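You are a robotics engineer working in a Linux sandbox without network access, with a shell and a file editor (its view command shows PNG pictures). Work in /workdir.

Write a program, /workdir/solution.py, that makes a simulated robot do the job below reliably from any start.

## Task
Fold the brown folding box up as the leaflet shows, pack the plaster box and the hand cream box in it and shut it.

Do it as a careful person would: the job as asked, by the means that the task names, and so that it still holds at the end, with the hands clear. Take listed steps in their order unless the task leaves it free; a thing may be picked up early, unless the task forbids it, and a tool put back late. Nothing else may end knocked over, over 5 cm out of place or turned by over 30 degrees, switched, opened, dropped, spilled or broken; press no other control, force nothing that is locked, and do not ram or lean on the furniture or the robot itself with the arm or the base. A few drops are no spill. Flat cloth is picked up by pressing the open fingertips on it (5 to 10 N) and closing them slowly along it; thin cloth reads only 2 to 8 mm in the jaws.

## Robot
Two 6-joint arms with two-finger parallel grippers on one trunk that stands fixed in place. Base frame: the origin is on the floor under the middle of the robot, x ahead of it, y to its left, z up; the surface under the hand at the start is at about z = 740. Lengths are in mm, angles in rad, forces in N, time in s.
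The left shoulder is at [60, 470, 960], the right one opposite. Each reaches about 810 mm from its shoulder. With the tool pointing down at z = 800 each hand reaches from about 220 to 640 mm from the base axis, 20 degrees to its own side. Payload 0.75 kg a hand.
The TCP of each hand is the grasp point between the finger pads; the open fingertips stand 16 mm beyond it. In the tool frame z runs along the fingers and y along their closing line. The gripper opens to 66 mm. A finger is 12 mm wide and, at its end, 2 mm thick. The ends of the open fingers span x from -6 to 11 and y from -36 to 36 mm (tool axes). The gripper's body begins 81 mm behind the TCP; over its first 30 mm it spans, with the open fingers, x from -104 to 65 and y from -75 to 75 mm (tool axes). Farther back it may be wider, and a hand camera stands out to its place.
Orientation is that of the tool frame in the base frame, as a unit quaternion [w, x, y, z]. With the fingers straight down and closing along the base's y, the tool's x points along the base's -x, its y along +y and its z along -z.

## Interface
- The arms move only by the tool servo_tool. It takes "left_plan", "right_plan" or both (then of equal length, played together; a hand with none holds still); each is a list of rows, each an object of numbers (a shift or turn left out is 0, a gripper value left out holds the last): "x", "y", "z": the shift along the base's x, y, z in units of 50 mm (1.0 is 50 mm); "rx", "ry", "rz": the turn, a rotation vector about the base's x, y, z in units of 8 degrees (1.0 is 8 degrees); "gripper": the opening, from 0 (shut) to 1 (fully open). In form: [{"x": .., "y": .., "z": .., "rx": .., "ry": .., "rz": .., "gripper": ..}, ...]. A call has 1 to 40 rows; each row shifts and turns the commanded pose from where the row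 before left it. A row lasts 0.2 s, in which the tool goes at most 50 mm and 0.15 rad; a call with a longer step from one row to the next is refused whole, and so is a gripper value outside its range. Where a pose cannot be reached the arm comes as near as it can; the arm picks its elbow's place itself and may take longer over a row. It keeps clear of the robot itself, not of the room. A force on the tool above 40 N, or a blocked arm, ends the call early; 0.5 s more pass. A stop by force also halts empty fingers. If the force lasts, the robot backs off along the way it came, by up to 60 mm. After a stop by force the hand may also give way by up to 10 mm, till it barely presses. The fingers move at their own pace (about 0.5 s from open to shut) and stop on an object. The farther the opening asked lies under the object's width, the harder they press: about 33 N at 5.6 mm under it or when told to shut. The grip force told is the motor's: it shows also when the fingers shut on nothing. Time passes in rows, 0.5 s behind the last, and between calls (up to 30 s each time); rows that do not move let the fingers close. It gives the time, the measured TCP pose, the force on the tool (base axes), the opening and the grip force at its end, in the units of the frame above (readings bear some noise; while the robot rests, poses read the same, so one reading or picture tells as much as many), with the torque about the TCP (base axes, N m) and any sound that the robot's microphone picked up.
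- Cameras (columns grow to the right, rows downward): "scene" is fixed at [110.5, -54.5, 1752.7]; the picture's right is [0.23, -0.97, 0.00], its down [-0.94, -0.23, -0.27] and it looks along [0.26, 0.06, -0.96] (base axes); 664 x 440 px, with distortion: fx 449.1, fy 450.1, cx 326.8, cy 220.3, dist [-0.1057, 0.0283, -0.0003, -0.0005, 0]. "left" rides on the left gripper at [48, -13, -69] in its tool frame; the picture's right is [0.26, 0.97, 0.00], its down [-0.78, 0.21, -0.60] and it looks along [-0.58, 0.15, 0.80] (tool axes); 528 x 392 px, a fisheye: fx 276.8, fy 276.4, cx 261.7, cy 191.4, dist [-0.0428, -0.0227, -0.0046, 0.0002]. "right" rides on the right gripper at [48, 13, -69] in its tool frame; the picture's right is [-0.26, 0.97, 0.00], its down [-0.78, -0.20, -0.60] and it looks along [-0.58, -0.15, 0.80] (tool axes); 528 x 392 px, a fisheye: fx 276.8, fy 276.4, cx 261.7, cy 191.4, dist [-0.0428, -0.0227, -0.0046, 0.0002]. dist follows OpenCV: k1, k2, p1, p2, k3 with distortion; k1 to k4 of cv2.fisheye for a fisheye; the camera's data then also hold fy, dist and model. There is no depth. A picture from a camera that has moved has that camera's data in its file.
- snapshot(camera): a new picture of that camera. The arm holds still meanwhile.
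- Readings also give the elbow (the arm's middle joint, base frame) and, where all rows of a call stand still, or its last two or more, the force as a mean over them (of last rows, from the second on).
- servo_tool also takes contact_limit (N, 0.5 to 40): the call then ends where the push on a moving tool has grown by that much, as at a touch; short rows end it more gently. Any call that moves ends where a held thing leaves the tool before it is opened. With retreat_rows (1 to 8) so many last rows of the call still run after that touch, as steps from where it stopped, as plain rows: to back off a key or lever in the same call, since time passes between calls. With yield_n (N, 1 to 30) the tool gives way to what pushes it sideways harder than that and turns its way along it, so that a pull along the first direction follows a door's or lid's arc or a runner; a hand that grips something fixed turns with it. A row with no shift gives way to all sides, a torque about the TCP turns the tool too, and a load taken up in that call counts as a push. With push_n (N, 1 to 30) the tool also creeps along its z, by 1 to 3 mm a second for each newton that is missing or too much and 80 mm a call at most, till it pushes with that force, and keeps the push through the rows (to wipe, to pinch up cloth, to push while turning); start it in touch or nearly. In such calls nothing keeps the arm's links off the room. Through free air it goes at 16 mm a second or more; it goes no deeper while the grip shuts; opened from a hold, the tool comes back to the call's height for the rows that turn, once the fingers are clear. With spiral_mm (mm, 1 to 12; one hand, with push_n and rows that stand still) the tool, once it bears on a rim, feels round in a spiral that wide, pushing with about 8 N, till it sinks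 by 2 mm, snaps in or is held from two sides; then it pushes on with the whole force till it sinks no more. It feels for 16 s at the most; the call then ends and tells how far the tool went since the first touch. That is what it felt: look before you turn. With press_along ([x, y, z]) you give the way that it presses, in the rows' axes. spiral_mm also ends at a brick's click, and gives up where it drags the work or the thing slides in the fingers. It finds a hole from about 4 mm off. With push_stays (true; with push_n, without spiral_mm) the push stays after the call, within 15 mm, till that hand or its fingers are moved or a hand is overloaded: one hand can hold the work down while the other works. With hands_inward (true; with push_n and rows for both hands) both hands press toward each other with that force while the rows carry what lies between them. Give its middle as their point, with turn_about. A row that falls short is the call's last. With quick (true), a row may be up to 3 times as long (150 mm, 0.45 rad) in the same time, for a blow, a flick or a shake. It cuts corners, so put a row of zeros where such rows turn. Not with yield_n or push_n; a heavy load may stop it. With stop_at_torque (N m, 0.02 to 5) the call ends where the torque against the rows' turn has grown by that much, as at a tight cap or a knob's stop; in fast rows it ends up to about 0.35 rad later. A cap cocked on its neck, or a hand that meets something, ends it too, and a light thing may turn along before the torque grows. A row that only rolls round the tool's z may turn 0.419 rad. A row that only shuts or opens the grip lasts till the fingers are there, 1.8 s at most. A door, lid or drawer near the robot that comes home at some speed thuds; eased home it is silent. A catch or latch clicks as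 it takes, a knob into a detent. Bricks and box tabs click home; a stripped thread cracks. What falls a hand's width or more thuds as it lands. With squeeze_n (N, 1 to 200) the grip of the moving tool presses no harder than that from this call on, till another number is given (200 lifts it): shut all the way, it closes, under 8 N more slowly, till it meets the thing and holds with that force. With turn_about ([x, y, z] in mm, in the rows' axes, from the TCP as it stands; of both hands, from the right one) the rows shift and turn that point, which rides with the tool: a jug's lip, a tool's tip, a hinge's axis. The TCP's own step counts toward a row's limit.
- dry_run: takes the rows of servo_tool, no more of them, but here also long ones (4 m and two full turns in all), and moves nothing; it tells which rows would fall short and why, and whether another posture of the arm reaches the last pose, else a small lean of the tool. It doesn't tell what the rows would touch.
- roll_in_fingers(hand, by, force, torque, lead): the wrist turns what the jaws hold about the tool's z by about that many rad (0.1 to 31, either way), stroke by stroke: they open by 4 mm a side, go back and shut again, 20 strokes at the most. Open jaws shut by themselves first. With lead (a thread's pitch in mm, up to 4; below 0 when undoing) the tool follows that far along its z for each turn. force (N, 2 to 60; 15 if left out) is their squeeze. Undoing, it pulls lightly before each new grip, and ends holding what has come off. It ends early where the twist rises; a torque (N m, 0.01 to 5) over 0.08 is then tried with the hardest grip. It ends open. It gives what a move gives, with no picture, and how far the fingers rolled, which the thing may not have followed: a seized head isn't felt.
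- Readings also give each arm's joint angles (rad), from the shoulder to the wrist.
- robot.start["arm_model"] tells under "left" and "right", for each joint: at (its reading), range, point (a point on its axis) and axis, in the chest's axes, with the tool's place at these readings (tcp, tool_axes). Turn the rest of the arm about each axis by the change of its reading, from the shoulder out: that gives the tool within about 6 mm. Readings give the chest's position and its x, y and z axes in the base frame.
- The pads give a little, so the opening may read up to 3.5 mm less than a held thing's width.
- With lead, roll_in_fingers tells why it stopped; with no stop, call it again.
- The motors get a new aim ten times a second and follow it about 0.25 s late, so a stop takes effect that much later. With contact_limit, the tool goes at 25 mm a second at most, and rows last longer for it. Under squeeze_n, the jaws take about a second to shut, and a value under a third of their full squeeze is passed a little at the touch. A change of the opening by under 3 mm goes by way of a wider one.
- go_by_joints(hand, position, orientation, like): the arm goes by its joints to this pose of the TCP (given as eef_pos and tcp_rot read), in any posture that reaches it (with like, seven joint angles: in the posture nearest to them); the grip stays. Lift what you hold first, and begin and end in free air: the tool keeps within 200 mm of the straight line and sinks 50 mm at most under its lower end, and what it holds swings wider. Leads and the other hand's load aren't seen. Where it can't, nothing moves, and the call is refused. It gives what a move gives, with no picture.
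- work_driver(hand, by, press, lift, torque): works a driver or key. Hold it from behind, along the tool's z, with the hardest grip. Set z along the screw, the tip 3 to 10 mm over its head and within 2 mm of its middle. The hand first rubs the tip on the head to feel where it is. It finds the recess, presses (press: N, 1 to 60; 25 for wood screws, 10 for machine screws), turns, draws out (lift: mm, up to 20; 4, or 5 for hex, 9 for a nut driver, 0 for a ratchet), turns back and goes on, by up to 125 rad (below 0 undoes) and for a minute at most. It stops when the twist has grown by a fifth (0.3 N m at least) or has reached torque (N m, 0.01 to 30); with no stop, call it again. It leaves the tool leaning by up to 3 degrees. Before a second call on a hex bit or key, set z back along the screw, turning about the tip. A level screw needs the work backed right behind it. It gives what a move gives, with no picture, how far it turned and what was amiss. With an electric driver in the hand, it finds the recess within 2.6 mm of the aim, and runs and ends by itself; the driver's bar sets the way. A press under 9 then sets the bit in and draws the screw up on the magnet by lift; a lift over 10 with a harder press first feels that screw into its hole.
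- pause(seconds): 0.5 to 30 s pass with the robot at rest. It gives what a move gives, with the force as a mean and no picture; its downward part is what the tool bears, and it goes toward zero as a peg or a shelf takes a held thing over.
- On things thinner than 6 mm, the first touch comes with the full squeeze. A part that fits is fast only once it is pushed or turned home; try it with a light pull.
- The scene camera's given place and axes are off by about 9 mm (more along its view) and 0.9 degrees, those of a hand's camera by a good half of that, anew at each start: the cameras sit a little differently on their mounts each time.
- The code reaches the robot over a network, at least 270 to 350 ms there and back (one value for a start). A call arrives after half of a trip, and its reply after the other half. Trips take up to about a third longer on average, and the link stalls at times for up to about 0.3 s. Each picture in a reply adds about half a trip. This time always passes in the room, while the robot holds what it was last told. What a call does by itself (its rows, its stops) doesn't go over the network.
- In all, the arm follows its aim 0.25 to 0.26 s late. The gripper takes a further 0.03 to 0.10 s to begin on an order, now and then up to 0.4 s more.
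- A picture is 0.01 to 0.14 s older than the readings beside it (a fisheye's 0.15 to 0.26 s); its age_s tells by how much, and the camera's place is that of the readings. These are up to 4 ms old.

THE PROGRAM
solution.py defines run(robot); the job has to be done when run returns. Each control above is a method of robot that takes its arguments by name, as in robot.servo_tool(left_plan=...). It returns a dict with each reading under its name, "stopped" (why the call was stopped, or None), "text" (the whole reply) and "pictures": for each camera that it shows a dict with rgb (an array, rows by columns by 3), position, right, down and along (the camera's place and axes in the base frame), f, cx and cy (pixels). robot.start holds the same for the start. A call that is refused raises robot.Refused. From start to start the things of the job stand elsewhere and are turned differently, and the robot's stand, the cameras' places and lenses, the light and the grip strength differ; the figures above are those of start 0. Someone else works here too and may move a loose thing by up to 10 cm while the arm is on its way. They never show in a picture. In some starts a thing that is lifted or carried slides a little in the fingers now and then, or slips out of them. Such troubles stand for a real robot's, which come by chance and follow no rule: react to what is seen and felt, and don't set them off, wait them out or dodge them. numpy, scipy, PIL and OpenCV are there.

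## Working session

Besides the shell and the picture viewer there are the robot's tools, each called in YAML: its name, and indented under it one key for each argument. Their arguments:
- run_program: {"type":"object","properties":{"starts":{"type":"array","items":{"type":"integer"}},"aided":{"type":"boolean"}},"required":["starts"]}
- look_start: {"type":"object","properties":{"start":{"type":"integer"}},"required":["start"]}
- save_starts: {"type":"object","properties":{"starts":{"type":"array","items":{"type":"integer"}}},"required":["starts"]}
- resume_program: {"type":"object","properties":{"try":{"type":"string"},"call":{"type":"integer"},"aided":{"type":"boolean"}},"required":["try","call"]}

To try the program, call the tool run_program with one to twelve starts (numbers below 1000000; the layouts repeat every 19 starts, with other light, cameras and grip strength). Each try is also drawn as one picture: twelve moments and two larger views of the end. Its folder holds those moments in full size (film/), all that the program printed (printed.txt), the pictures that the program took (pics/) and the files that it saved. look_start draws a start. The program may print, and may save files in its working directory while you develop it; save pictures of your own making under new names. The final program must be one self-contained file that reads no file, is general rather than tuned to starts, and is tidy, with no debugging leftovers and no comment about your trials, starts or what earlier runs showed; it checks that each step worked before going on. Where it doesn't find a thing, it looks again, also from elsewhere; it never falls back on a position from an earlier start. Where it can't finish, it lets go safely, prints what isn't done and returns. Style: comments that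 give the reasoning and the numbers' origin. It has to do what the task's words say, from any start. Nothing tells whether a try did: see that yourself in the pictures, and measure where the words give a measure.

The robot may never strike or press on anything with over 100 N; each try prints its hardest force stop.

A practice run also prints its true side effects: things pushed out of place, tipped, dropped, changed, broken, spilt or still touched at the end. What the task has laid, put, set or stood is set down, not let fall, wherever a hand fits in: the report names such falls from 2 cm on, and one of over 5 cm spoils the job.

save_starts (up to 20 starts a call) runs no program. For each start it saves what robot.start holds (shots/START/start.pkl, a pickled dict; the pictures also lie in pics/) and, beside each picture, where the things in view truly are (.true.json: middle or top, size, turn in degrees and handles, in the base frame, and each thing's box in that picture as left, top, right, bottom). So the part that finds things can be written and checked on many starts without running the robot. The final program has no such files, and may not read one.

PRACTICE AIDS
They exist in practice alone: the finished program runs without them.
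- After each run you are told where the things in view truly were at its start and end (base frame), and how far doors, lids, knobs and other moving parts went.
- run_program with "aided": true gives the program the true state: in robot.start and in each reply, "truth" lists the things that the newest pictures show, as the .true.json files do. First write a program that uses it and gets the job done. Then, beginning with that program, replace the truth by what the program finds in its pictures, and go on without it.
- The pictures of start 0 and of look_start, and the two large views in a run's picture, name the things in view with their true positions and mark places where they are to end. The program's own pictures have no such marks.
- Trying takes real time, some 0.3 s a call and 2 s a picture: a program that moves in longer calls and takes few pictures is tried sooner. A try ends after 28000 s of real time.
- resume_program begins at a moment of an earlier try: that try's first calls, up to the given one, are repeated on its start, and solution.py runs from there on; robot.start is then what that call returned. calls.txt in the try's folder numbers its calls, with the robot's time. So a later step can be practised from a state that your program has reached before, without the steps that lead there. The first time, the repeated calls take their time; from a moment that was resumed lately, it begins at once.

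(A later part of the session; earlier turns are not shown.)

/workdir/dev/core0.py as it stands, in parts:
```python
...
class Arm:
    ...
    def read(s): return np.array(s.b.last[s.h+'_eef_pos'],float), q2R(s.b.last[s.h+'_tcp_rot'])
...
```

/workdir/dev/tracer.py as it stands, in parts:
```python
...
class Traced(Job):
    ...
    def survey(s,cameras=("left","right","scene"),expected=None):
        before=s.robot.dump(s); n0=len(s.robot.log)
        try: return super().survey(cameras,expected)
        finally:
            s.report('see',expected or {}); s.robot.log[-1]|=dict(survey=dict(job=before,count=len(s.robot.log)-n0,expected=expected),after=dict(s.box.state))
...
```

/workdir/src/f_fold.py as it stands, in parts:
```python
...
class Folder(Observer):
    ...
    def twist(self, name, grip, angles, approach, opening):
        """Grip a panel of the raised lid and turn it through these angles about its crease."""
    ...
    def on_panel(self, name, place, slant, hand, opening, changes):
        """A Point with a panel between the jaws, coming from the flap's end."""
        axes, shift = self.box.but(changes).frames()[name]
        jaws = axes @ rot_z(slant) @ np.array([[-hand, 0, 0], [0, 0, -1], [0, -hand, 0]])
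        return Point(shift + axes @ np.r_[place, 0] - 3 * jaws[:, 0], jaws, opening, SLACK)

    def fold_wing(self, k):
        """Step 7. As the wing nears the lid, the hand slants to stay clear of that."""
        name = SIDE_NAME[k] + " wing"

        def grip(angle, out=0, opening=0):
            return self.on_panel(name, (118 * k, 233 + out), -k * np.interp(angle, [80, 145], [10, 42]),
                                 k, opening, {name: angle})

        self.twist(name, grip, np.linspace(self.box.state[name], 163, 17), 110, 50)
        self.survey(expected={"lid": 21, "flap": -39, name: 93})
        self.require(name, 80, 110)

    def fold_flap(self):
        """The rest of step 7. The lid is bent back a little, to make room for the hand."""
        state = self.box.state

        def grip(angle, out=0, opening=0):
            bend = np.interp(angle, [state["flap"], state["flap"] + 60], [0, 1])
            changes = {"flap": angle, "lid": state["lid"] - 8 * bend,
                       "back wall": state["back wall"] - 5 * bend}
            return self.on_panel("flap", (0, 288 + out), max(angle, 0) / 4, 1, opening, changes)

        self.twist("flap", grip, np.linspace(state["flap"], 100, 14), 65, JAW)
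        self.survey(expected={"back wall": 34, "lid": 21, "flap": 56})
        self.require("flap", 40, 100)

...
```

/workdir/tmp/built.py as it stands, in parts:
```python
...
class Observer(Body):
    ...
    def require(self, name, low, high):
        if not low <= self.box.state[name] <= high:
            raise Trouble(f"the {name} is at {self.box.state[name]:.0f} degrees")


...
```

```bash
cd /workdir; A=276 B=330 W=190 dev/lg 081_start30; A=280 B=331 W=190 dev/lg 081_start46; A=262 B=313 W=190 dev/lg 081_start33
```

```text
## /workdir/runs/081_start30
276 raise_back:312 R(2,-72,22) e(-1,1,0) F(1,1,1) w36 
277 raise_back:313 R(3,-72,22) e(0,1,0) F(1,0,0) w8.6 g18 box(394,75,1,0)
278 raise_back:314 R(2,-78,23) e(-1,0,-2) F(3,3,-2) w8.6 g19 back=-2 box(393,70,1,11)
279 raise_back:315 L(2,302,14) e(2,2,2) F(1,0,2) w50 
280 raise_back:316 L(0,297,54) e(0,-2,-1) F(1,0,-2) w50 lid=3
281 raise_back:317 R(2,-74,20) e(-1,-1,-2) F(-4,-5,11) w8.6 g18 lid=10 flap=2 box(392,73,1,2)
282 raise_back:318 L(-1,39,216) e(-1,-1,-3) F(-3,3,-1) w50 back=90 lid=14
284 raise_back:320 L(0,237,158) e(0,-2,-2) F(0,0,1) w50 lid=1 box(393,73,2,0)
285 raise_back:321 R(4,-72,24) e(1,1,2) F(0,0,-2) w36 inner=98
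286 raise_back:322 R(4,-72,80) e(1,1,0) F(0,0,-1) w36 
287 hold_front:297 R(0,-72,67) e(0,0,-1) F(3,2,-1) w65 
288 hold_front:298 R(-1,-73,57) e(-1,-1,0) F(0,1,23) w65 box(395,73,2,1)
289 raise_back:325 L(-2,-50,152) e(-2,1,-2) F(-3,3,0) w50 [R(0,-2,25)] lid=52 box(395,73,2,3)
290 raise_back:327 [R(-2,-1,23)] 
291 raise_back:328 L(-1,231,258) e(-1,2,-2) F(0,-1,-2) w50 [R(0,1,23)] back=47 lid=28
295    see err [ 0.2 -6.1  0. ] back 50/47~1 lid 27/27~1 192/204 23/33 247/261
295 == MARK 8 raise the back wall t=747
296 twist:340 L(-121,162,249) e(0,0,0) F(2,-2,1) w50 [R(1,0,22)] 
299    see err [-0.2 -5.6  0.2] back 48/47~1 lid 28/27~1 178/181 32/34 216/223
300 twist:342 L(-122,136,142) e(-1,-1,1) F(1,0,1) w50 [R(0,1,22)] 
301 twist:343 L(-122,137,139) e(-1,0,-2) F(1,-2,-1) w1.9 g25 [R(1,1,21)] box(395,72,2,1)
302 twist:346 L(-56,123,143) e(-9,-2,1) F(-6,0,1) w5.3 g25 [R(3,0,20)] back=67 lid=-6 flap=-34 NW=145 box(396,69,4,0)
303 twist:347 [R(2,-1,22)] lid=-8
304 twist:349 L(-79,100,151) e(-3,0,1) F(1,-2,3) w2.0 g25 [R(3,-2,23)] back=61 lid=6 flap=-18 NW=98
305 twist:350 L(-77,100,151) e(-1,1,1) F(3,-2,-1) w25 [R(3,-1,22)] back=41 lid=4 NW=87
306 twist:351 L(-76,124,255) e(0,-2,-2) F(0,1,-2) w25 [R(2,-1,22)] 
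310    see err [ 0.3 -3.9  0.2] lid -7/3~1 flap -10/-18~3 NW 89/87~9 261/269 32/33 253/255
310 == MARK 9 fold the near wing in t=784
311 stand_by:62 L(-58,230,269) e(-1,0,-1) F(3,-1,1) R(-1,-116,126) e(-1,1,-1) F(3,2,-2) w65 top=82 box(395,72,3,0)
312 slide_tray:50 R(-88,-3,24) e(-2,0,0) F(1,2,1) w40 
313 slide_tray:51 R(-84,-2,24) e(1,0,0) F(-2,-4,0) w1.9 g25 box(399,74,4,0)
314 slide_tray:52 R(-84,0,26) e(1,3,2) F(-1,-2,0) w1.9 g25 box(385,84,2,0)
315 slide_tray:53 R(-84,-2,26) e(1,1,2) F(1,2,-1) w40 
319    see err [ 0.1 -3.5  0.4] 234/256 49/50 267/276
320 hold_front:297 R(-1,-72,70) e(-1,1,2) F(-2,-2,1) 
321 hold_front:298 R(2,-73,57) e(2,-1,0) F(3,4,22) box(385,84,2,3)
322 twist:340 L(121,273,180) e(0,0,0) F(-2,-1,1) w50 [R(4,2,22)] top=83 inner=96
325    see err [ 0.7 -6.9 -0.5] back 42/40~2 lid -0/3~3 77/106 17/30 275/276
326 twist:342 L(120,191,106) e(-1,-1,0) F(-3,1,1) w50 [R(2,2,22)] 
327 twist:343 L(122,191,106) e(1,0,0) F(3,-1,0) w2.0 g25 [R(3,2,23)] lid=2
328 twist:346 L(49,175,120) e(-2,-1,-1) F(1,-2,0) w2.1 g26 [R(2,0,23)] back=33 lid=8 FW=143 box(384,82,2,2)
329 twist:346 L(49,187,113) e(3,4,-1) F(5,1,2) w4.7 g25 [R(-1,-1,23)] top=87 inner=93 back=43 lid=-16 flap=-29 ! left hand out of reach, approached as far as the arm can: row 39 (row 39: joi
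329 TROUBLE Trouble('a move fell short') ['fold_wing:368', 'twist:346']
330 let_go:52 L(47,183,113) e(-3,-4,0) F(1,0,0) w30 [R(1,1,20)] back=37 lid=-8 flap=-17 FW=86
Trying to fold the far wing in: a move fell short.
Trying to fold the far wing in: the left hand cannot reach [440. 278. 832.].
Trying to fold the far wing in: the left hand cannot reach [436. 275. 834.].
## /workdir/runs/081_start46
280 raise_back:327 [R(0,-2,24)] 
281 raise_back:328 L(0,227,259) e(0,-2,-1) F(1,0,-2) w50 [R(2,1,23)] back=47 lid=27
285    see err [ 1.7 -2.8  0.7] back 50/47~1 lid 25/27~1 207/212 37/42 260/272
285 == MARK 8 raise the back wall t=744
286 twist:340 L(-121,167,248) e(0,1,0) F(2,-2,1) w50 [R(0,1,22)] 
289    see err [ 1.  -2.1  0.8] back 48/47~1 lid 27/27~1 175/175 39/45 227/235
290 twist:342 L(-123,140,142) e(-2,0,2) F(1,-1,2) w50 [R(0,0,22)] 
291 twist:343 L(-123,140,139) e(-2,0,-1) F(0,1,1) w2.1 g33 [R(0,1,22)] 
292 twist:346 L(-53,129,141) e(-7,1,-1) F(-3,0,1) w4.0 g33 [R(3,-2,21)] back=54 lid=10 flap=-42 NW=147 box(386,71,3,0)
293 twist:347 [R(3,-2,23)] back=55 lid=7 flap=-46 NW=149
294 twist:349 L(-79,105,150) e(-3,3,1) F(0,0,1) w2.0 g33 [R(2,-1,22)] lid=12 flap=-25 NW=98
295 twist:350 L(-76,103,150) e(0,1,1) F(-1,2,1) w25 [R(2,-1,23)] back=44 lid=15 NW=89
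296 twist:351 L(-77,132,256) e(-1,0,0) F(1,-1,-2) w25 [R(3,-1,23)] 
300    see err [ 1.6 -0.3  0.8] lid 11/15~0 flap -24/-25~2 NW 89/89~9 270/275 45/46 268/273
300 == MARK 9 fold the near wing in t=780
301 twist:340 L(121,223,223) e(0,1,1) F(-3,0,-1) w50 [R(2,0,22)] 
304    see err [ 1.1 -1.4  0.8] back 47/44~1 lid 11/15~1 70/87 44/45 282/286
305 twist:342 L(120,167,127) e(-1,0,-1) F(0,0,1) w50 [R(3,0,22)] 
306 twist:343 L(119,166,126) e(-2,-1,-2) F(2,0,0) w2.1 g33 [R(4,1,22)] 
307 twist:346 L(50,163,131) e(4,7,-2) F(7,0,-2) w2.8 g33 [R(1,-1,24)] lid=9 flap=-65 FW=155
308 twist:347 [R(0,-2,23)] box(383,73,3,1)
309 twist:349 L(79,139,147) e(3,5,0) F(-3,7,1) w1.7 g33 [R(1,-2,23)] back=58 lid=-7 flap=-36 FW=98
310 twist:350 L(77,134,147) e(1,-1,0) F(-3,4,1) w25 [R(0,-1,24)] back=42 lid=2 FW=93 box(385,71,2,0)
311 twist:351 L(76,192,242) e(0,0,1) F(-1,0,-1) w25 [R(1,-1,23)] 
315    see err [ 1.5 -0.3  0.6] lid -6/2~1 flap -16/-36~4 FW 96/92~1 267/276 44/45 260/264
315 == MARK 10 fold the far wing in t=813
316 twist:340 L(3,292,170) e(0,-1,0) F(0,0,2) [R(0,-1,22)] top=82
319    see err [1.9 0.2 0.5] back 38/42~1 lid 8/2~1 90/195 45/47 280/286
320 twist:342 L(3,233,144) e(0,1,0) F(1,0,2) [R(2,-1,22)] 
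321 twist:343 L(4,232,145) e(1,0,1) F(-4,3,4) w2.0 g33 [R(1,-2,24)] lid=13 flap=-18
322 twist:346 L(4,230,119) e(1,-1,-1) F(0,2,1) w2.1 g33 [R(1,-1,23)] back=24 lid=10 flap=97
323 twist:347 [R(1,-1,22)] 
324 twist:349 L(4,241,124) e(1,-1,1) F(1,-2,0) w2.0 g33 [R(0,0,23)] lid=7 flap=61
325 twist:350 L(3,241,123) e(0,0,0) F(2,-2,-1) w25 [R(0,-1,23)] flap=57
326 twist:351 L(6,236,187) e(3,-1,-1) F(1,0,-1) w25 [R(2,-1,23)] 
327 stand_by:62 L(-56,229,270) e(1,-1,0) F(3,-2,1) [R(0,-1,23)] back=28
330    see err [ 1.4 -0.9  0.7] back 31/28~1 lid 1/6~2 flap 63/57~9 287/296 43/46 251/258
330 == MARK 11 fold the flap in t=851
331 stand_by:62 R(0,-115,126) e(0,2,-2) F(3,2,-2) box(384,73,1,0)
Trying to shut the lid: stopped in row 17 (left hand): the force on the tool passed its limit at 41 N (the readings are from after the stop); the commanded pose is now the measured one.
Trying to shut the lid: stopped in row 16 (left hand): the force on the tool passed its limit at 41 N (the readings are from after the stop); the commanded pose is now the measured one.
Trying to shut the lid: stopped in row 16 (left hand): the force on the tool passed its limit at 41 N (the readings are from after the stop); the commanded pose is now the measured one.
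## /workdir/runs/081_start33
262 raise_back:325 L(0,-50,153) e(0,1,-1) F(-3,4,0) w50 [R(0,-2,25)] lid=51 box(384,81,2,3)
263 raise_back:327 [R(1,-2,23)] 
264 raise_back:328 L(-1,228,259) e(-1,-1,-2) F(0,-1,-1) w50 [R(0,0,21)] back=47 lid=27
268    see err [ 4.8 -7.1 -0.6] back 52/47~1 lid 24/27~1 222/234 28/37 195/200
268 == MARK 8 raise the back wall t=682
269 twist:340 L(-120,165,249) e(1,1,0) F(3,-3,0) w50 [R(1,0,22)] 
272    see err [ 4.4 -7.1 -0.5] back 49/47~1 lid 25/27~1 160/168 33/36 199/203
273 twist:342 L(-122,139,142) e(-1,1,1) F(1,-1,2) w50 [R(0,0,21)] 
274 twist:343 L(-122,139,141) e(-1,1,-1) F(0,-1,2) w1.8 g33 [R(1,1,20)] box(384,80,2,1)
275 twist:346 L(-50,125,143) e(-4,-2,0) F(-2,-2,-1) w2.4 g33 [R(4,2,19)] back=55 lid=15 flap=-71 NW=157 box(386,78,3,0)
276 twist:347 [R(2,-2,21)] 
277 twist:349 L(-76,103,149) e(0,2,-1) F(1,0,2) w2.0 g33 [R(3,-1,21)] back=54 lid=16 flap=-40 NW=99
278 twist:350 L(-76,101,150) e(0,0,-1) F(2,-2,-1) w25 [R(2,-1,19)] back=45 lid=20 NW=94
279 twist:351 L(-76,130,255) e(0,0,-1) F(-1,0,-2) w25 [R(2,-2,21)] 
283    see err [ 4.5 -4.9 -0.3] lid 15/20~0 flap -38/-40~2 NW 89/93~9 273/284 36/38 212/216
283 == MARK 9 fold the near wing in t=718
284 twist:340 L(122,201,235) e(1,0,0) F(-5,1,-3) w50 [R(2,-2,20)] 
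287    see err [ 4.9 -4.6 -0.7] back 48/45~1 lid 18/20~1 85/97 36/38 209/212
288 twist:342 L(120,154,135) e(-1,-1,0) F(1,0,2) w50 [R(1,-2,20)] 
289 twist:343 L(120,153,133) e(-1,-1,-2) F(0,0,0) w1.9 g33 [R(1,-2,20)] 
290 twist:346 L(47,148,136) e(1,5,-2) F(5,-2,-1) w2.4 g33 [R(-1,-3,22)] back=43 flap=-67 FW=156
291 twist:347 [R(0,-3,22)] lid=18
292 twist:349 L(76,123,148) e(0,4,-1) F(-6,6,1) w1.8 g32 [R(1,0,19)] back=48 lid=15 flap=-40 FW=98
293 twist:350 L(77,118,150) e(1,-2,0) F(1,0,0) w25 [R(0,-1,21)] back=46 lid=20 FW=93
294 twist:351 L(75,165,249) e(-1,1,-1) F(0,1,-2) w25 [R(1,-2,21)] 
298    see err [ 4.9 -5.8 -0.4] lid 18/20~0 flap -39/-40~2 FW 96/93~1 256/258 34/36 203/207
298 == MARK 10 fold the far wing in t=751
299 twist:340 L(3,242,208) e(0,-1,0) F(0,0,1) w64 [R(1,-2,20)] 
302    see err [ 5.1 -7.6 -0.4] back 46/46~1 lid 19/20~1 169/180 31/38 197/200
303 twist:342 L(3,186,177) e(0,0,0) F(2,0,1) w64 [R(1,-2,21)] 
304 twist:343 L(3,185,176) e(0,-1,-1) F(-1,1,1) w1.7 g33 [R(1,-1,20)] back=43 lid=23
305 twist:346 L(2,189,158) e(0,0,0) F(0,3,1) w1.8 g33 [R(1,-2,20)] back=32 lid=26 flap=94
306 twist:347 [R(1,-1,20)] 
307 twist:349 L(2,195,166) e(0,-2,1) F(0,-3,0) w1.8 g33 [R(1,-2,20)] back=34 lid=23 flap=56
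308 twist:350 L(3,196,166) e(0,-1,1) F(2,-2,-2) w25 [R(2,0,20)] 
309 twist:351 L(4,169,224) e(1,-2,0) F(0,0,-2) w25 [R(0,-1,19)] 
313    see err [ 4.9 -7.2 -0.6] back 35/34~1 lid 22/23~2 flap 53/55~1 296/300 31/38 220/223
313 == MARK 11 fold the flap in t=780
```

```bash
cd /workdir; python3 - <<'E'
import re
p='src/f_fold.py'; s=open(p).read()
old=s[s.index('    def fold_wing(self, k):'):s.index('    def fold_flap(self):')]
new='''    def fold_wing(self, k):
        """Step 7. As the wing nears the lid, the hand slants to stay clear of that."""
        name, state = SIDE_NAME[k] + " wing", self.box.state

        def grip(angle, out=0, opening=0):
            # In line with the back wall the lid would snap through, so it is kept well bent.
            bend = np.interp(angle, [state[name], state[name] + 50], [0, 1])
            changes = {name: angle, "lid": state["lid"] + 16 * bend}
            return self.on_panel(name, (118 * k, 233 + out), -k * np.interp(angle, [80, 145], [10, 42]),
                                 k, opening, changes)

        self.twist(name, grip, np.linspace(state[name], 163, 17), 110, 50)
        self.survey(expected={"back wall": 45, "lid": 25, "flap": -39, name: 93})
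        self.require(name, 70, 110)

'''
open(p,'w').write(s.replace(old,new))
E
grep -E "MARK|see.*NW" runs/081_start31/log.txt | tail -7; cat dev/sheet.py; dev/res 081_start30 295 9 14 1
```

```text
296    see err [-1.1 -1.7  0.2] lid 17/21~0 flap -39/-39~2 NW 77/94~1 289/290 34/35 273/276
304    see err [-1.1 -2.5  0.3] back 45/45~1 lid 20/21~1 flap -39/-39~2 NW 76/94~1 306/309 45/47 285/287
321    see err [-0.9 -2.8  0. ] lid 18/20~0 flap -44/-42~1 NW 77/94~1 306/315 34/36 276/278
329    see err [-1.  -2.5  0.3] back 46/45~1 lid 19/20~1 flap -42/-42~2 NW 76/94~1 301/304 48/49 283/286
355    see err [-1.3 -2.4  0.1] lid 19/20~0 flap -43/-42~2 NW 77/94~1 296/300 32/35 267/269
363    see err [-1.5 -2.7  0.1] back 46/46~1 lid 19/20~1 flap -42/-42~2 NW 76/94~1 298/305 47/49 271/273
380    see err [-1.  -3.2  0.1] lid 19/19~0 flap -44/-42~2 NW 76/94~1 290/296 33/36 271/275
"""sheet.py run n1 n2 ... : logged pictures (call numbers, or a-b) with the estimated (green) and true (red) outline"""
from tracer import *
from base0 import sheet
import glob,os
def logof(run): return pickle.load(open(glob.glob(f'/workdir/runs/{run}')[-1]+'/log.pkl','rb'))
def thaw(b):
    U=pickle.Unpickler(io.BytesIO(b)); U.persistent_load=lambda i:None; return U.load()
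def pic(l): return l['pic']|{'rgb':cv2.imdecode(l['pic']['rgb'],1)}
def view(job,l):
    for a in job.arms: a.reading=l['read']
    return View(job.cameras[l['cam']],pic(l))
def outline(im,v,t,col): cv2.drawContours(im,cv2.findContours(v.draw(t),cv2.RETR_LIST,cv2.CHAIN_APPROX_NONE)[0],-1,col,1)
def tile(L,i):
    l=L[i]; im=pic(l)['rgb']; S=next((x for x in L[i:i+3] if 'survey' in x),None); c=np.array([332,220])
    if S and not os.environ.get('RAW'):
        j=thaw(S['survey']['job']); v=view(j,l); outline(im,v,j.box.but(l['true']),(255,0,0)); outline(im,v,j.box.but(S['after']),(0,255,0)); c=v.project(j.box.to_base([0,30,0])).astype(int)
        if l['cam']=='scene': c=np.clip(c,(132,98),(531,341)); im=cv2.resize(im[c[1]-98:c[1]+98,c[0]-132:c[0]+132],(528,392),interpolation=cv2.INTER_CUBIC)
    im=cv2.resize(im,(528,392)); cv2.putText(im,f"{l['n']} {l['cam'][0]} {l['tag']}",(5,385),0,0.6,(255,255,0),2); return im
if __name__=='__main__':
    ims=[]
    for a in sys.argv[1:]:
        if '_' in a: L=logof(a); continue
        lo,hi=(list(map(int,a.split('-')))*2)[:2]; ims+=[tile(L,i) for i,l in enumerate(L) if lo<=l['n']<=hi]
    cols=int(os.environ.get('C',min(3,len(ims)))); sheet(ims,cols,'/workdir/tmp/a.png',float(os.environ.get('S',0.8)))
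```

resume_program:
  try: "081_start30"
  call: 295
  aided: true

```text
start 30: the program ran to its end; ended at 1015 s after 121 calls; force stops 0; side effects: none; picture: runs/082_start30/film.png
truly, at the start (base frame, mm): brown folding box middle [403.0, 169.0, 741.0], turned 10.0 degrees; plaster box middle [488.0, -129.0, 751.0], turned 141.0 degrees; brown folding box inside top [403.0, 171.0, 743.0], turned 10.0 degrees; hand cream box middle [372.0, -137.0, 753.0], turned -65.0 degrees; brown folding box back wall middle [385.0, 271.0, 741.0], turned to -0.0 degrees (shut 90.0, open 0.0); brown folding box right side middle [514.0, 189.0, 741.0], turned to -0.0 degrees (shut 90.0, open 0.0); brown folding box right back ear middle [497.0, 290.0, 741.0], turned to 0.0 degrees (shut 90.0, open 0.0); brown folding box left side middle [292.0, 150.0, 741.0], turned to -0.0 degrees (shut 90.0, open 0.0); brown folding box front wall middle [421.0, 68.0, 741.0], turned to -0.0 degrees (shut 90.0, open 0.0); brown folding box left back ear middle [274.0, 251.0, 741.0], turned to 0.0 degrees (shut 90.0, open 0.0); brown folding box right front ear middle [532.0, 88.0, 741.0], turned to -0.0 degrees (shut 90.0, open 0.0); brown folding box wall top middle [426.0, 38.0, 741.0], turned to -0.0 degrees (shut 90.0, open 0.0); brown folding box lid middle [368.0, 368.0, 741.0], turned to 0.0 degrees (shut 90.0, open 0.0); brown folding box left front ear middle [309.0, 49.0, 741.0], turned to -0.0 degrees (shut 90.0, open 0.0); brown folding box right lid wing middle [468.0, 389.0, 741.0], turned to 0.0 degrees (shut 90.0, open 0.0); brown folding box inner wall middle [431.0, 9.0, 741.0], turned to -0.0 degrees (shut 90.0, open 0.0)
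truly, at the end (base frame, mm): brown folding box wall top middle [384.0, 1.0, 795.0], turned to 85.2 degrees (shut 90.0, open 0.0); brown folding box back wall middle [384.0, 152.0, 768.0], turned to 87.7 degrees (shut 90.0, open 0.0); brown folding box front wall middle [384.0, -2.0, 768.0], turned to 89.5 degrees (shut 90.0, open 0.0); brown folding box inner wall middle [384.0, 5.0, 769.0], turned to 94.0 degrees (shut 90.0, open 0.0); brown folding box lid flap middle [384.0, 10.0, 768.0], turned to 85.6 degrees (shut 90.0, open 0.0); brown folding box lid middle [384.0, 82.0, 792.0], turned to 94.2 degrees (shut 90.0, open 0.0); brown folding box left lid wing middle [302.0, 79.0, 772.0], turned to 88.1 degrees (shut 90.0, open 0.0); brown folding box right lid wing middle [466.0, 79.0, 772.0], turned to 89.7 degrees (shut 90.0, open 0.0); brown folding box left side middle [298.0, 75.0, 768.0], turned to 89.9 degrees (shut 90.0, open 0.0); brown folding box right side middle [471.0, 75.0, 768.0], turned to 90.1 degrees (shut 90.0, open 0.0); yellow-taped parcel middle [338.0, -335.0, 761.0], turned -93.0 degrees; leaflet middle [688.0, 86.0, 873.0], turned -95.0 degrees; orange-taped parcel middle [338.0, -428.0, 766.0], turned -87.0 degrees
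truly, parts that move: brown folding box back wall turns from 90 (shut) to 0 (open) degrees: -0 at the start, -1.7 to 90.5 on the way, 87.7 at the end; brown folding box right side turns from 90 (shut) to 0 (open) degrees: -0 at the start, -0 to 160.2 on the way, 90.1 at the end; brown folding box right back ear turns from 90 (shut) to 0 (open) degrees: 0 at the start, -71.3 to 151.1 on the way, 89.5 at the end; brown folding box left side turns from 90 (shut) to 0 (open) degrees: -0 at the start, -0 to 160.4 on the way, 89.9 at the end; brown folding box front wall turns from 90 (shut) to 0 (open) degrees: -0 at the start, -0 to 90.5 on the way, 89.5 at the end; brown folding box left back ear turns from 90 (shut) to 0 (open) degrees: 0 at the start, -70.2 to 149.9 on the way, 89.5 at the end; brown folding box right front ear turns from 90 (shut) to 0 (open) degrees: -0 at the start, -76.1 to 149.7 on the way, 89.6 at the end; brown folding box wall top turns from 90 (shut) to 0 (open) degrees: -0 at the start, -0.1 to 97.5 on the way, 85.2 at the end
```

```bash
cd /workdir; W=170 dev/lf 082 'carry|  +(pin|seek|plan)'
```

```text
296 twist:340 L(-121,162,249) e(0,0,0) F(2,-2,2) w50 front=90 top=81 inner=98 back=47 NS=90 NFE=90 NBE=89 FS=90 FFE=90 FBE=90 box(395,72,2,2) cream(320,-223,1
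297 twist:341 lid=27
299    see err [-0.2 -5.4  0.2] back 48/47~1 lid 28/27~1 182/184 31/34 213/220
300 twist:342 L(-122,136,142) e(-1,-1,1) F(1,0,1) w50 
301 twist:343 L(-121,137,140) e(0,0,-1) F(0,0,1) w1.9 g25 
302 twist:346 L(-57,93,146) e(-11,-4,4) F(-6,-1,4) w4.5 g25 back=63 lid=18 flap=-38 NW=145 box(396,69,6,0)
303 twist:347 flap=-42 NW=147
304 twist:349 L(-79,69,143) e(-3,-1,1) F(-1,-3,2) w2.1 g25 back=56 lid=30 flap=-22 NW=97
305 twist:350 L(-76,70,143) e(0,0,1) F(3,-4,0) w25 back=46 lid=27 NW=87
306 twist:351 L(-77,64,251) e(-1,-2,-2) F(0,1,-2) w25 
310    see err [ 0.6 -3.5  0.3] back 46/46~1 lid 26/27~1 flap -21/-22~1 NW 89/87~9 207/221 34/34 264/270
310 == MARK 9 fold the near wing in t=63
311 stand_by:62 R(0,-116,126) e(0,2,-2) F(3,2,-1) w65 box(394,73,4,0)
312 slide_tray:50 R(-87,-3,23) e(-1,0,-1) F(0,1,2) w40 
313 slide_tray:51 R(-84,-1,26) e(1,2,2) F(-3,-4,1) w1.7 g25 box(400,76,5,0)
314 slide_tray:52 R(-85,-2,23) e(1,1,-1) F(-2,-4,2) w1.7 g26 box(385,83,1,0)
315 slide_tray:53 R(-86,-4,22) e(-1,-1,-2) F(2,2,-2) w40 
319    see err [ 0.3 -2.3  0.5] 211/268 47/49 270/279
320 hold_front:297 R(0,-71,69) e(0,1,1) F(-2,-2,1) 
321 hold_front:298 R(0,-73,57) e(0,-1,0) F(0,3,20) box(384,83,2,2)
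322 twist:340 L(121,179,240) e(0,1,-2) F(-4,1,-2) w50 
325    see err [ 0.  -5.6  0.2] back 48/45~1 lid 24/27~1 84/88 25/32 273/277
326 twist:342 L(121,144,138) e(0,1,-1) F(1,0,2) w50 
327 twist:343 L(120,143,137) e(-1,0,-2) F(4,-2,0) w2.1 g25 
328 twist:346 L(53,111,144) e(7,8,1) F(8,0,1) w4.9 g25 top=85 inner=95 back=58 lid=18 flap=-55 FW=150 box(385,81,1,0)
330 twist:349 L(77,79,145) e(1,2,1) F(-6,7,1) w1.8 g25 lid=27 flap=-31 FW=98
331 twist:350 L(79,75,144) e(3,-1,-1) F(-2,2,0) w25 back=46 FW=90
332 twist:351 L(76,79,253) e(0,0,-2) F(-5,5,-2) w25 
336    see err [ 0.3 -5.1  0.1] back 46/46~1 lid 27/27~1 flap -32/-31~3 FW 93/90~2 190/199 30/30 248/250
336 == MARK 10 fold the far wing in t=134
337 twist:340 L(3,213,231) e(0,-1,0) F(-1,0,2) 
340    see err [-0.2 -5.4 -0. ] back 47/46~1 lid 26/27~1 170/176 31/31 261/263
341 twist:342 L(2,166,187) e(-1,0,-1) F(1,0,2) 
342 twist:343 L(2,165,187) e(-1,-1,-1) F(-3,0,1) w2.3 g25 
343 twist:346 L(3,173,166) e(1,1,-1) F(-1,4,2) w2.3 g25 back=34 lid=30 flap=95
345 twist:349 L(3,180,175) e(1,0,0) F(4,-3,0) w2.3 g25 lid=24 flap=58
346 twist:350 L(3,180,174) e(0,0,0) F(-1,1,0) w25 flap=55
347 twist:351 L(1,147,228) e(-2,1,-3) F(-3,4,-1) w25 
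348 stand_by:62 L(-55,230,270) e(2,0,0) F(4,-1,1) back=38
351    see err [ 0.5 -4.9 -0.2] back 40/38~2 lid 22/24~3 flap 51/55~3 250/255 31/31 261/264
351 == MARK 11 fold the flap in t=175
354    see err [-0.4 -4.6 -0.1] 45/47 277/280
372    see err [ 0.6 -4.3  0.1] 115/119 192/197
372 == MARK 12 pack the hand cream box t=204
375    see err [-0.4 -4.7  0.3] 46/49 275/277
377 overlook:66 R(-118,-275,280) e(-2,0,0) F(3,2,0) 
395    see err [ 0.2 -5.  -0.1] 104/112 251/254
395 == MARK 13 pack the plaster box t=242
396 shut:400 R(0,-86,38) e(0,-1,2) F(-3,-2,1) w65 
397 shut:402 L(3,206,70) e(0,0,-1) F(-2,0,2) 
398 shut:403 L(3,76,70) e(0,0,-1) F(-3,2,2) back=88 lid=34
399 shut:404 L(4,52,62) e(1,0,0) F(-2,2,1) back=90 lid=67
401    see err [ 0.1 -3.8  0.5] lid 69/67~1 flap 18/55~7 10/31 169/186
402 shut:411 R(-1,-94,97) e(-1,0,0) F(-2,-2,2) w65 
403 shut:413 R(2,-64,72) e(2,-2,0) F(-2,-6,2) w65 flap=109
404 shut:414 R(3,-69,60) e(3,-5,-5) F(-1,-4,1) w65 back=88 lid=81 flap=101
405 shut:416 R(0,-102,73) e(0,0,0) F(4,2,-1) w65 flap=93 box(385,79,0,0) plaster(412,86,14,-90,0)
407    see err [-0.7 -3.7  0.2] lid 79/82~0 flap 116/93~8 67/72 251/254
408 shut:419 L(4,47,50) e(1,-1,0) F(-3,3,3) back=90 lid=89 flap=91 cream(345,85,16,-90,0)
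409 shut:420 R(1,-60,84) e(1,0,1) F(-2,-2,1) w65 
410 shut:421 R(0,-58,56) e(0,2,0) F(0,-1,2) w65 lid=92 flap=88 box(385,77,0,0)
411 shut:422 L(3,100,144) e(0,0,0) F(2,-1,-1) back=88 lid=94 flap=86
416    see err [ 0.  -4.3  0.4] lid 87/94~0 flap 92/86~10 101/108 99/100 294/295
416 == MARK 14 shut the lid t=308
416 END {'front': 90, 'top': 85, 'inner': 94, 'back': 88, 'lid': 94, 'flap': 86, 'NS': 90, 'NFE': 90, 'NBE': 90, 'NW': 88, 'FS': 90, 'FFE': 90, 'FBE': 90, 'FW': 90, 'x': 
```

```bash
cd /workdir; python3 - <<'E'
import re
p='src/f_fold.py'; s=open(p).read()
old=s[s.index('    def fold_wing(self, k):'):s.index('    def fold_flap(self):')]
new='''    def fold_wing(self, k):
        """Step 7. As the wing nears the lid, the hand slants to stay clear of that."""
        name, state = SIDE_NAME[k] + " wing", self.box.state

        def grip(angle, out=0, opening=0):
            # In line with the back wall the lid would snap through, so it is kept well bent.
            bend = np.interp(angle, [state[name], state[name] + 50], [0, 1])
            changes = {name: angle, "lid": state["lid"] + 14 * bend}
            # The hand pushes the flap aside, which is easy as long as it meets the flap's edge.
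            slant = np.interp(angle, [80, 140, 158, 163], [10, 26, 31, 40])
            return self.on_panel(name, (118 * k, 233 + out), -k * slant, k, opening, changes)

        self.twist(name, grip, np.r_[np.linspace(state[name], 158, 16), 163], 110, 50)
        self.survey(expected={"back wall": 45, "lid": 25, "flap": -39, name: 93})
        self.require(name, 70, 110)

'''
open(p,'w').write(s.replace(old,new))
E
dev/res 081_start30 295 9 10 1; cd dev; python3 sheet.py 081_start31 294-296
```

```text
(no output)
```

resume_program:
  try: "081_start30"
  call: 295
  aided: true

```text
start 30: the program ran to its end; ended at 819 s after 30 calls; force stops 0; side effects: order box roll is still touched; picture: runs/083_start30/film.png
truly, at the start (base frame, mm): brown folding box middle [403.0, 169.0, 741.0], turned 10.0 degrees; plaster box middle [488.0, -129.0, 751.0], turned 141.0 degrees; brown folding box inside top [403.0, 171.0, 743.0], turned 10.0 degrees; hand cream box middle [372.0, -137.0, 753.0], turned -65.0 degrees; brown folding box back wall middle [385.0, 271.0, 741.0], turned to -0.0 degrees (shut 90.0, open 0.0); brown folding box right side middle [514.0, 189.0, 741.0], turned to -0.0 degrees (shut 90.0, open 0.0); brown folding box right back ear middle [497.0, 290.0, 741.0], turned to 0.0 degrees (shut 90.0, open 0.0); brown folding box left side middle [292.0, 150.0, 741.0], turned to -0.0 degrees (shut 90.0, open 0.0); brown folding box front wall middle [421.0, 68.0, 741.0], turned to -0.0 degrees (shut 90.0, open 0.0); brown folding box left back ear middle [274.0, 251.0, 741.0], turned to 0.0 degrees (shut 90.0, open 0.0); brown folding box right front ear middle [532.0, 88.0, 741.0], turned to -0.0 degrees (shut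 90.0, open 0.0); brown folding box wall top middle [426.0, 38.0, 741.0], turned to -0.0 degrees (shut 90.0, open 0.0); brown folding box lid middle [368.0, 368.0, 741.0], turned to 0.0 degrees (shut 90.0, open 0.0); brown folding box left front ear middle [309.0, 49.0, 741.0], turned to -0.0 degrees (shut 90.0, open 0.0); brown folding box right lid wing middle [468.0, 389.0, 741.0], turned to 0.0 degrees (shut 90.0, open 0.0); brown folding box inner wall middle [431.0, 9.0, 741.0], turned to -0.0 degrees (shut 90.0, open 0.0)
truly, at the end (base frame, mm): brown folding box middle [395.0, 70.0, 742.0], turned 2.0 degrees; plaster box middle [535.0, -173.0, 751.0], turned 135.0 degrees; brown folding box inside top [395.0, 71.0, 743.0], turned 2.0 degrees; hand cream box middle [320.0, -223.0, 753.0], turned -61.0 degrees; brown folding box wall top middle [397.0, -4.0, 795.0], turned to 81.8 degrees (shut 90.0, open 0.0); brown folding box front wall middle [398.0, -7.0, 768.0], turned to 89.5 degrees (shut 90.0, open 0.0); brown folding box inner wall middle [397.0, 0.0, 769.0], turned to 97.3 degrees (shut 90.0, open 0.0); brown folding box lid flap middle [388.0, 242.0, 929.0], turned to -38.8 degrees (shut 90.0, open 0.0); brown folding box left side middle [308.0, 66.0, 768.0], turned to 90.1 degrees (shut 90.0, open 0.0); brown folding box right side middle [481.0, 73.0, 768.0], turned to 90.1 degrees (shut 90.0, open 0.0); brown folding box left back ear middle [335.0, 141.0, 768.0], turned to 88.5 degrees (shut 90.0, open 0.0); brown folding box right back ear middle [449.0, 145.0, 768.0], turned to 89.6 degrees (shut 90.0, open 0.0); brown folding box back wall middle [391.0, 165.0, 761.0], turned to 46.0 degrees (shut 90.0, open 0.0); brown folding box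 left lid wing middle [309.0, 182.0, 858.0], turned to 92.5 degrees (shut 90.0, open 0.0); brown folding box lid middle [389.0, 204.0, 849.0], turned to 27.1 degrees (shut 90.0, open 0.0); brown folding box right lid wing middle [471.0, 188.0, 858.0], turned to 92.1 degrees (shut 90.0, open 0.0)
truly, parts that move: brown folding box back wall turns from 90 (shut) to 0 (open) degrees: -0 at the start, -0 to 58 on the way, 46 at the end; brown folding box right side turns from 90 (shut) to 0 (open) degrees: -0 at the start, -0 to 90.2 on the way, 90.1 at the end; brown folding box right back ear turns from 90 (shut) to 0 (open) degrees: 0 at the start, 0 to 89.7 on the way, 89.6 at the end; brown folding box left side turns from 90 (shut) to 0 (open) degrees: -0 at the start, -0 to 90.2 on the way, 90.1 at the end; brown folding box front wall turns from 90 (shut) to 0 (open) degrees: -0 at the start, -0 to 89.5 on the way, 89.5 at the end; brown folding box left back ear turns from 90 (shut) to 0 (open) degrees: 0 at the start, 0 to 88.6 on the way, 88.5 at the end; brown folding box right front ear turns from 90 (shut) to 0 (open) degrees: -0 at the start, -0 to 89.6 on the way, 89.6 at the end; brown folding box wall top turns from 90 (shut) to 0 (open) degrees: -0 at the start, -0 to 81.8 on the way, 81.8 at the end
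```

```bash
cd /workdir; W=170 dev/lf 083 'carry|slide|hold|  +(pin|seek|plan)'
```

```text
296 twist:340 L(-122,162,249) e(-1,0,0) F(2,-1,1) w50 front=90 top=81 inner=98 back=47 lid=27 NS=90 NBE=89 FS=90 FBE=90 box(395,72,2,2) cream(320,-223,13,-61,
299    see err [-0.2 -5.6  0.2] back 48/47~1 lid 28/27~1 170/174 31/34 212/217
300 twist:342 L(-121,137,141) e(0,0,0) F(0,0,1) w50 
301 twist:343 L(-122,137,140) e(-1,0,-1) F(2,-1,0) w2.1 g25 
302 twist:346 L(-50,100,143) e(-4,-1,0) F(-10,4,1) w3.2 g24 back=57 lid=29 flap=-68 NW=155 box(394,72,2,0)
303 twist:347 lid=27
304 twist:349 L(-77,75,145) e(-1,1,1) F(2,-3,2) w2.0 g25 flap=-39 NW=99
305 twist:350 L(-77,75,145) e(-1,1,1) F(2,-3,0) w25 back=46 NW=92
306 twist:351 L(-76,73,252) e(0,-1,-2) F(0,1,-2) w25 
310    see err [ 0.4 -4.4  0. ] back 46/46~1 lid 26/27~1 flap -37/-39~1 NW 91/92~10 226/242 32/33 260/268
310 == MARK 9 fold the near wing in t=66
311 twist:340 L(121,179,243) e(0,0,1) F(-5,1,-2) w50 
312 twist:341 FFE=90
314    see err [-0.  -4.7 -0. ] back 46/46~1 lid 26/27~1 83/86 31/32 283/289
315 twist:342 L(119,144,138) e(-2,-1,0) F(1,0,1) w50 
316 twist:343 L(120,144,136) e(-1,0,-2) F(-7,3,0) w2.0 g25 
317 twist:346 L(51,112,143) e(5,4,1) F(5,-1,1) w3.5 g24 back=49 lid=32 flap=-63 FW=154
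318 twist:347 back=51 lid=30
319 twist:349 L(76,84,146) e(0,2,1) F(-7,6,1) w1.9 g24 back=53 flap=-39 FW=98
320 twist:350 L(77,80,144) e(1,-2,-1) F(0,0,1) w25 back=46 lid=27 FW=92
321 twist:351 L(77,88,252) e(1,-1,-2) F(-5,6,-3) w25 
325    see err [ 0.4 -4.7 -0.3] back 46/46~1 lid 25/27~1 flap -26/-39~2 FW 94/92~2 212/225 32/33 249/259
325 == MARK 10 fold the far wing in t=121
325 END {'front': 90, 'top': 82, 'inner': 97, 'back': 46, 'lid': 27, 'flap': -39, 'NS': 90, 'NBE': 88, 'NW': 92, 'FS': 90, 'FFE': 90, 'FBE': 90, 'FW': 92, 'x': 395, 'y': 
```

View /workdir/tmp/a.png

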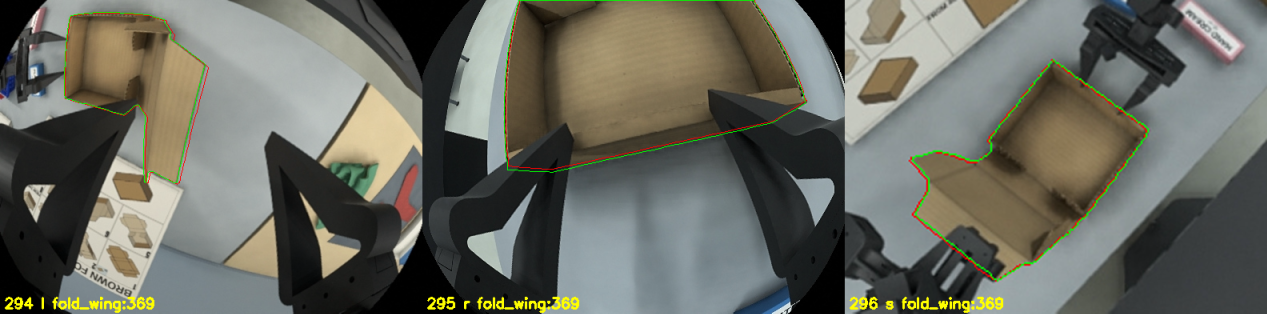

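```bash
cd /workdir; grep -E "MARK|TROUBLE" runs/081_start37/log.txt | head -5 | cut -c1-150; A=$(grep "MARK 0" runs/081_start37/log.txt | cut -d' ' -f1); A=$((A-1)) B=$((A+50)) W=200 dev/lg 081_start37 | head -50
```

```text
112 == MARK 0 lay the blank out t=275
132 TROUBLE Trouble('the near side is at 1 degrees') ['raise_side:149', 'require:129']
147 TROUBLE Trouble('stopped in row 10 (right hand): the force on the tool passed its limit at 40 N (the readings are from after the ['raise_side:115'
176 == MARK 1 raise the near side t=481
198 == MARK 2 raise the far side t=547
## /workdir/runs/081_start37
111    cal err [ 6.7 -2.6 -0.5] 227/229 159/159 138/138 96/97 115/115 131/132 137/137 101/102 94/94 157/158 174/174 131/132 117/119 134/136 82/84 69/70 62/62
111    off [ 0.1  0.1  0.   0.7 -3.  -2.7] [-2.5 -0.1 -0.3  5.5  0.7 -1.6]
112 == MARK 0 lay the blank out t=275
113 hold:71 R(20,4,15) e(0,2,2) F(-2,-1,1) w64 
114 hold:73 R(21,2,4) e(1,0,3) F(3,5,24) w64 
116    see err [ 7.1 -2.7 -0.5] 105/105 154/158
117 pry:101 L(-112,31,13) e(1,0,0) F(0,0,1) [R(3,3,24)] 
118 pry:102 L(-111,32,0) e(-5,1,-3) F(-25,4,-1) R(20,2,4) e(1,0,2) F(15,7,29) w64 
119 pry:104 L(-71,39,40) e(22,8,1) F(0,0,-2) R(19,2,4) e(-1,0,2) F(5,-3,23) w64 
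120 pry:106 [R(5,-4,24)] 
121 pry:107 L(-103,31,41) e(1,0,-1) F(1,-3,-2) R(19,2,4) e(-1,0,2) F(-4,-3,24) w64 
122 hold:71 R(21,-27,15) e(1,0,1) F(5,5,-2) w64 
123 hold:73 R(21,-27,4) e(1,0,3) F(2,3,22) w64 
124 raise_side:134 L(-109,53,10) e(1,0,1) F(2,-3,0) R(21,-27,4) e(1,0,3) F(5,5,24) w64 
125 raise_side:135 L(-60,53,48) e(7,0,3) F(-1,2,0) R(21,-28,4) e(1,0,3) F(5,3,20) w64 
126 raise_side:136 L(-15,61,8) e(2,8,-9) F(-2,2,2) R(21,-27,4) e(1,0,3) F(2,-3,23) w64 
127 raise_side:144 [R(2,-2,21)] 
128 raise_side:145 L(-53,52,92) e(0,-1,0) F(0,1,-2) R(21,-27,4) e(1,0,3) F(-2,0,21) w64 
132    see err [ 7.  -2.6 -0.6] NS 1/1~1 NFE 1/-0~1 NBE 0/0~1 106/106 108/110 167/168
132 TROUBLE Trouble('the near side is at 1 degrees') ['raise_side:149', 'require:129']
133 let_go:52 L(-1,117,127) e(-1,0,-1) F(1,-1,-1) 
134 let_go:54 L(-1,181,191) e(0,0,0) F(0,-1,-2) 
135 let_go:52 R(0,-117,128) e(-1,0,0) F(-3,-3,0) w64 
136 let_go:54 R(1,-181,191) e(0,0,0) F(4,2,-1) w64 
140    see err [ 7.  -2.4 -0.6] NS 1/1~1 NFE 1/-0~1 NBE 0/0~1 109/109 107/109 168/168
141 hold:71 R(18,4,16) e(-2,2,2) F(-3,-5,1) w64 
142 hold:73 R(21,3,4) e(1,1,3) F(6,10,26) w64 
144    see err [ 6.9 -2.6 -0.7] 98/98 152/154
145 pry:101 L(-113,32,13) e(-1,1,0) F(1,-1,1) [R(4,8,24)] 
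146 pry:102 L(-111,31,0) e(-5,0,-4) F(-24,1,-4) R(21,3,4) e(1,0,2) F(12,2,28) w64 
147 pry:104 L(-103,31,16) e(-10,0,-22) F(0,-1,2) R(22,2,4) e(2,0,3) F(2,2,4) w64 box(379,74,4,0) ! stopped in row 10 (right hand): the force on the tool passed its limit at 40 N (the readings are from
147 TROUBLE Trouble('stopped in row 10 (right hand): the force on the tool passed its limit at 40 N (the readings are from after the ['raise_side:115', 'pry:104', 'braced:80']
148 let_go:52 L(-103,31,16) e(-1,0,-1) F(1,1,1) 
149 let_go:54 L(-115,36,98) e(-3,2,-8) F(1,-1,-2) 
150 let_go:52 R(22,2,4) e(0,0,0) F(-2,-2,0) w64 
151 let_go:54 R(22,-41,82) e(0,0,-1) F(4,4,-1) w64 
155    see err [ 6.8 -2.9 -0.6] NS -0/0~1 NFE 0/0~1 NBE 0/0~1 106/106 107/109 179/179
156 hold:71 R(19,5,13) e(-1,2,-1) F(-4,-4,1) w64 
157 hold:73 R(21,4,4) e(1,1,3) F(6,10,24) w64 
159    see err [ 7.  -2.7 -0.5] 108/108 165/166
160 pry:101 L(-114,31,15) e(-1,0,1) F(0,0,1) [R(5,9,22)] 
161 pry:102 L(-106,29,3) e(0,-2,0) F(-20,0,3) R(21,3,4) e(1,1,2) F(19,8,26) w63 
Trying to raise the near side: stopped in row 10 (right hand): the force on the tool passed its limit at 40 N (the readings are from after the stop); the commanded pose is now the measured one.
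Trying to shut the lid: stopped in row 17 (left hand): the force on the tool passed its limit at 42 N (the readings are from after the stop); the commanded pose is now the measured one.
Trying to shut the lid: stopped in row 17 (left hand): the force on the tool passed its limit at 42 N (the readings are from after the stop); the commanded pose is now the measured one.
```

```bash
cd /workdir; A=$(grep "MARK 6" runs/081_start28/log.txt | cut -d' ' -f1); A=$((A+1)) B=$((A+70)) W=220 dev/lf 081_start28 'let_go|hold' | cut -c1-150| head -42; for d in runs/079_* runs/081_*; do grep "cal err" $d/log.txt | tail -1 | cut -c1-36 | tr '\n' ' '; grep -o "box([-0-9,]*)" <(sed '/MARK 0/q' $d/log.txt) | tail -1; done
```

```text
203    see err [1.5 2.5 0.2] 91/92 167/169
204 pry:101 R(3,-160,14) e(0,-1,1) F(0,0,1) 
205 pry:102 R(3,-153,4) e(0,0,1) F(-4,-15,1) 
206 pry:104 R(-8,-100,73) e(-11,13,-2) F(-3,-4,1) 
208 pry:107 R(2,-134,82) e(-1,0,0) F(3,5,-1) 
210    see err [1.2 3.2 0.4] top 2/-1~1 60/63 139/141
211 pry:101 R(4,-158,14) e(1,1,0) F(0,0,1) 
212 pry:102 R(3,-154,4) e(0,0,1) F(-2,-15,6) 
213 pry:104 R(-9,-101,73) e(-12,11,-2) F(-3,-4,1) 
215 pry:107 L(0,21,4) e(1,-1,2) F(1,-6,23) w65 R(0,-135,82) e(-3,-1,0) F(4,3,-1) 
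217    see err [1.2 3.  0.3] top 2/-1~1 57/62 139/139
218 pry:101 R(1,-162,14) e(-2,-3,0) F(0,0,1) 
219 pry:102 R(5,-154,4) e(2,-1,1) F(-3,-15,2) 
220 pry:104 L(0,20,4) e(1,-1,2) F(2,0,25) w65 R(-8,-100,74) e(-11,13,-1) F(-3,-5,-1) box(389,73,3,0)
222 pry:107 R(3,-134,81) e(0,0,-1) F(3,4,-1) 
224    see err [1.2 2.9 0.4] top 2/-0~1 65/66 138/140
225 raise_front:202 R(3,-187,7) e(0,0,0) F(3,2,-2) w20 
226 raise_front:203 R(1,-67,96) e(-2,3,3) F(-3,-4,0) w20 
229    see err [1.3 4.4 0.5] front -1/1~2 top 7/-0~5 46/47 136/141
230 raise_front:207 R(5,-134,133) e(2,-1,2) F(-1,0,-2) w20 
230 TROUBLE Trouble('the front wall is at -1 degrees') ['fold_front:284', 'raise_front:208', 'require:129']
238    see err [1.1 2.5 0.2] front 1/1~2 top -1/-0~7 inner -0/-1~7 102/102 100/102 193/200
242    see err [1.1 2.7 0.4] 90/92 165/167
243 pry:101 R(1,-161,14) e(-2,-2,1) F(1,0,1) 
244 pry:102 R(4,-154,4) e(1,0,1) F(-2,-15,5) 
245 pry:104 R(-3,-104,73) e(-6,9,-1) F(-2,-6,1) front=18 top=50 inner=14
247 pry:107 L(0,24,4) e(1,0,2) F(4,-5,28) w65 R(3,-134,82) e(0,0,-1) F(3,4,-1) front=4 top=25 inner=2
249    see err [2.  1.8 0.1] top 30/25~2 44/54 125/128
250 raise_front:202 L(0,24,4) e(1,0,2) F(-1,1,22) w65 R(2,-184,8) e(-1,3,1) F(3,3,-1) w20 front=-0 top=10 inner=-2
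251 raise_front:203 R(3,-68,96) e(0,2,3) F(-3,-5,0) w20 front=64 top=44 inner=9
254    see err [1.9 1.8 0.2] front 67/65~2 top 50/44~2 24/25 105/108
255 raise_front:207 R(3,-132,132) e(0,1,0) F(-1,0,-1) w20 front=34 top=26 inner=3
256 roll_front:219 R(2,-184,45) e(-1,1,1) F(1,1,2) w9.9 
257 roll_front:220 R(5,-86,75) e(2,-1,1) F(-3,-5,1) w9.6 front=76 top=35 inner=6
258 roll_front:226 R(1,-67,73) e(-2,6,2) F(-1,-5,2) w15 front=90 top=38 NFE=90
259 roll_front:226 R(1,-64,67) e(-2,4,1) F(-4,-4,4) w29 top=52 inner=11
260 roll_front:226 R(1,-63,60) e(-2,2,2) F(-5,-5,5) w42 top=65
261 roll_front:226 L(0,24,4) e(1,0,2) F(1,0,24) w65 R(3,-60,51) e(0,2,5) F(-2,-5,4) w52 top=78
262 roll_front:227 R(4,-60,41) e(1,3,6) F(1,2,5) w48 front=87 top=94 inner=14 FS=90
263 roll_front:235 L(0,67,87) e(0,0,2) F(2,-2,-1) 
264 stand_by:62 L(-2,118,127) e(-2,1,-1) F(2,-1,-1) inner=16
265 roll_front:242 R(5,-59,36) e(2,3,9) F(-3,-5,5) w40 top=97 inner=23 box(391,73,4,0)
81    cal err [ 2.9 -5.8  0. ] 220/2 box(382,82,1,0)
96    cal err [ 6.3 -5.5 -0.5] 230/2 box(377,83,4,0)
96    cal err [-0.3 -5.   0.3] 230/2 box(387,81,3,0)
93    cal err [ 1.4 -1.6  0.6] 229/2 box(381,80,-1,0)
84    cal err [ 2.2 -7.1 -1.2] 231/2 box(379,82,2,0)
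78    cal err [ 0.2 -4.1 -0.4] 229/2 box(379,79,0,0)
87    cal err [0.9 2.2 0.3] 125/127  box(385,70,2,0)
108    cal err [ 0.2 -4.7  0.1] 234/ box(385,81,2,0)
99    cal err [-1.2 -2.7  0. ] 236/2 box(383,77,4,0)
84    cal err [ 4.5 -5.6 -0.6] 233/2 box(380,79,1,0)
81    cal err [ 1.6 -3.4 -0.1] 201/2 box(377,73,3,0)
111    cal err [ 6.7 -2.6 -0.5] 227/ box(376,74,4,0)
93    cal err [-3.9 -1.   0.9] 236/2 box(388,73,3,0)
99    cal err [ 1.8 -1.1  0.7] 225/2 box(381,76,0,0)
```

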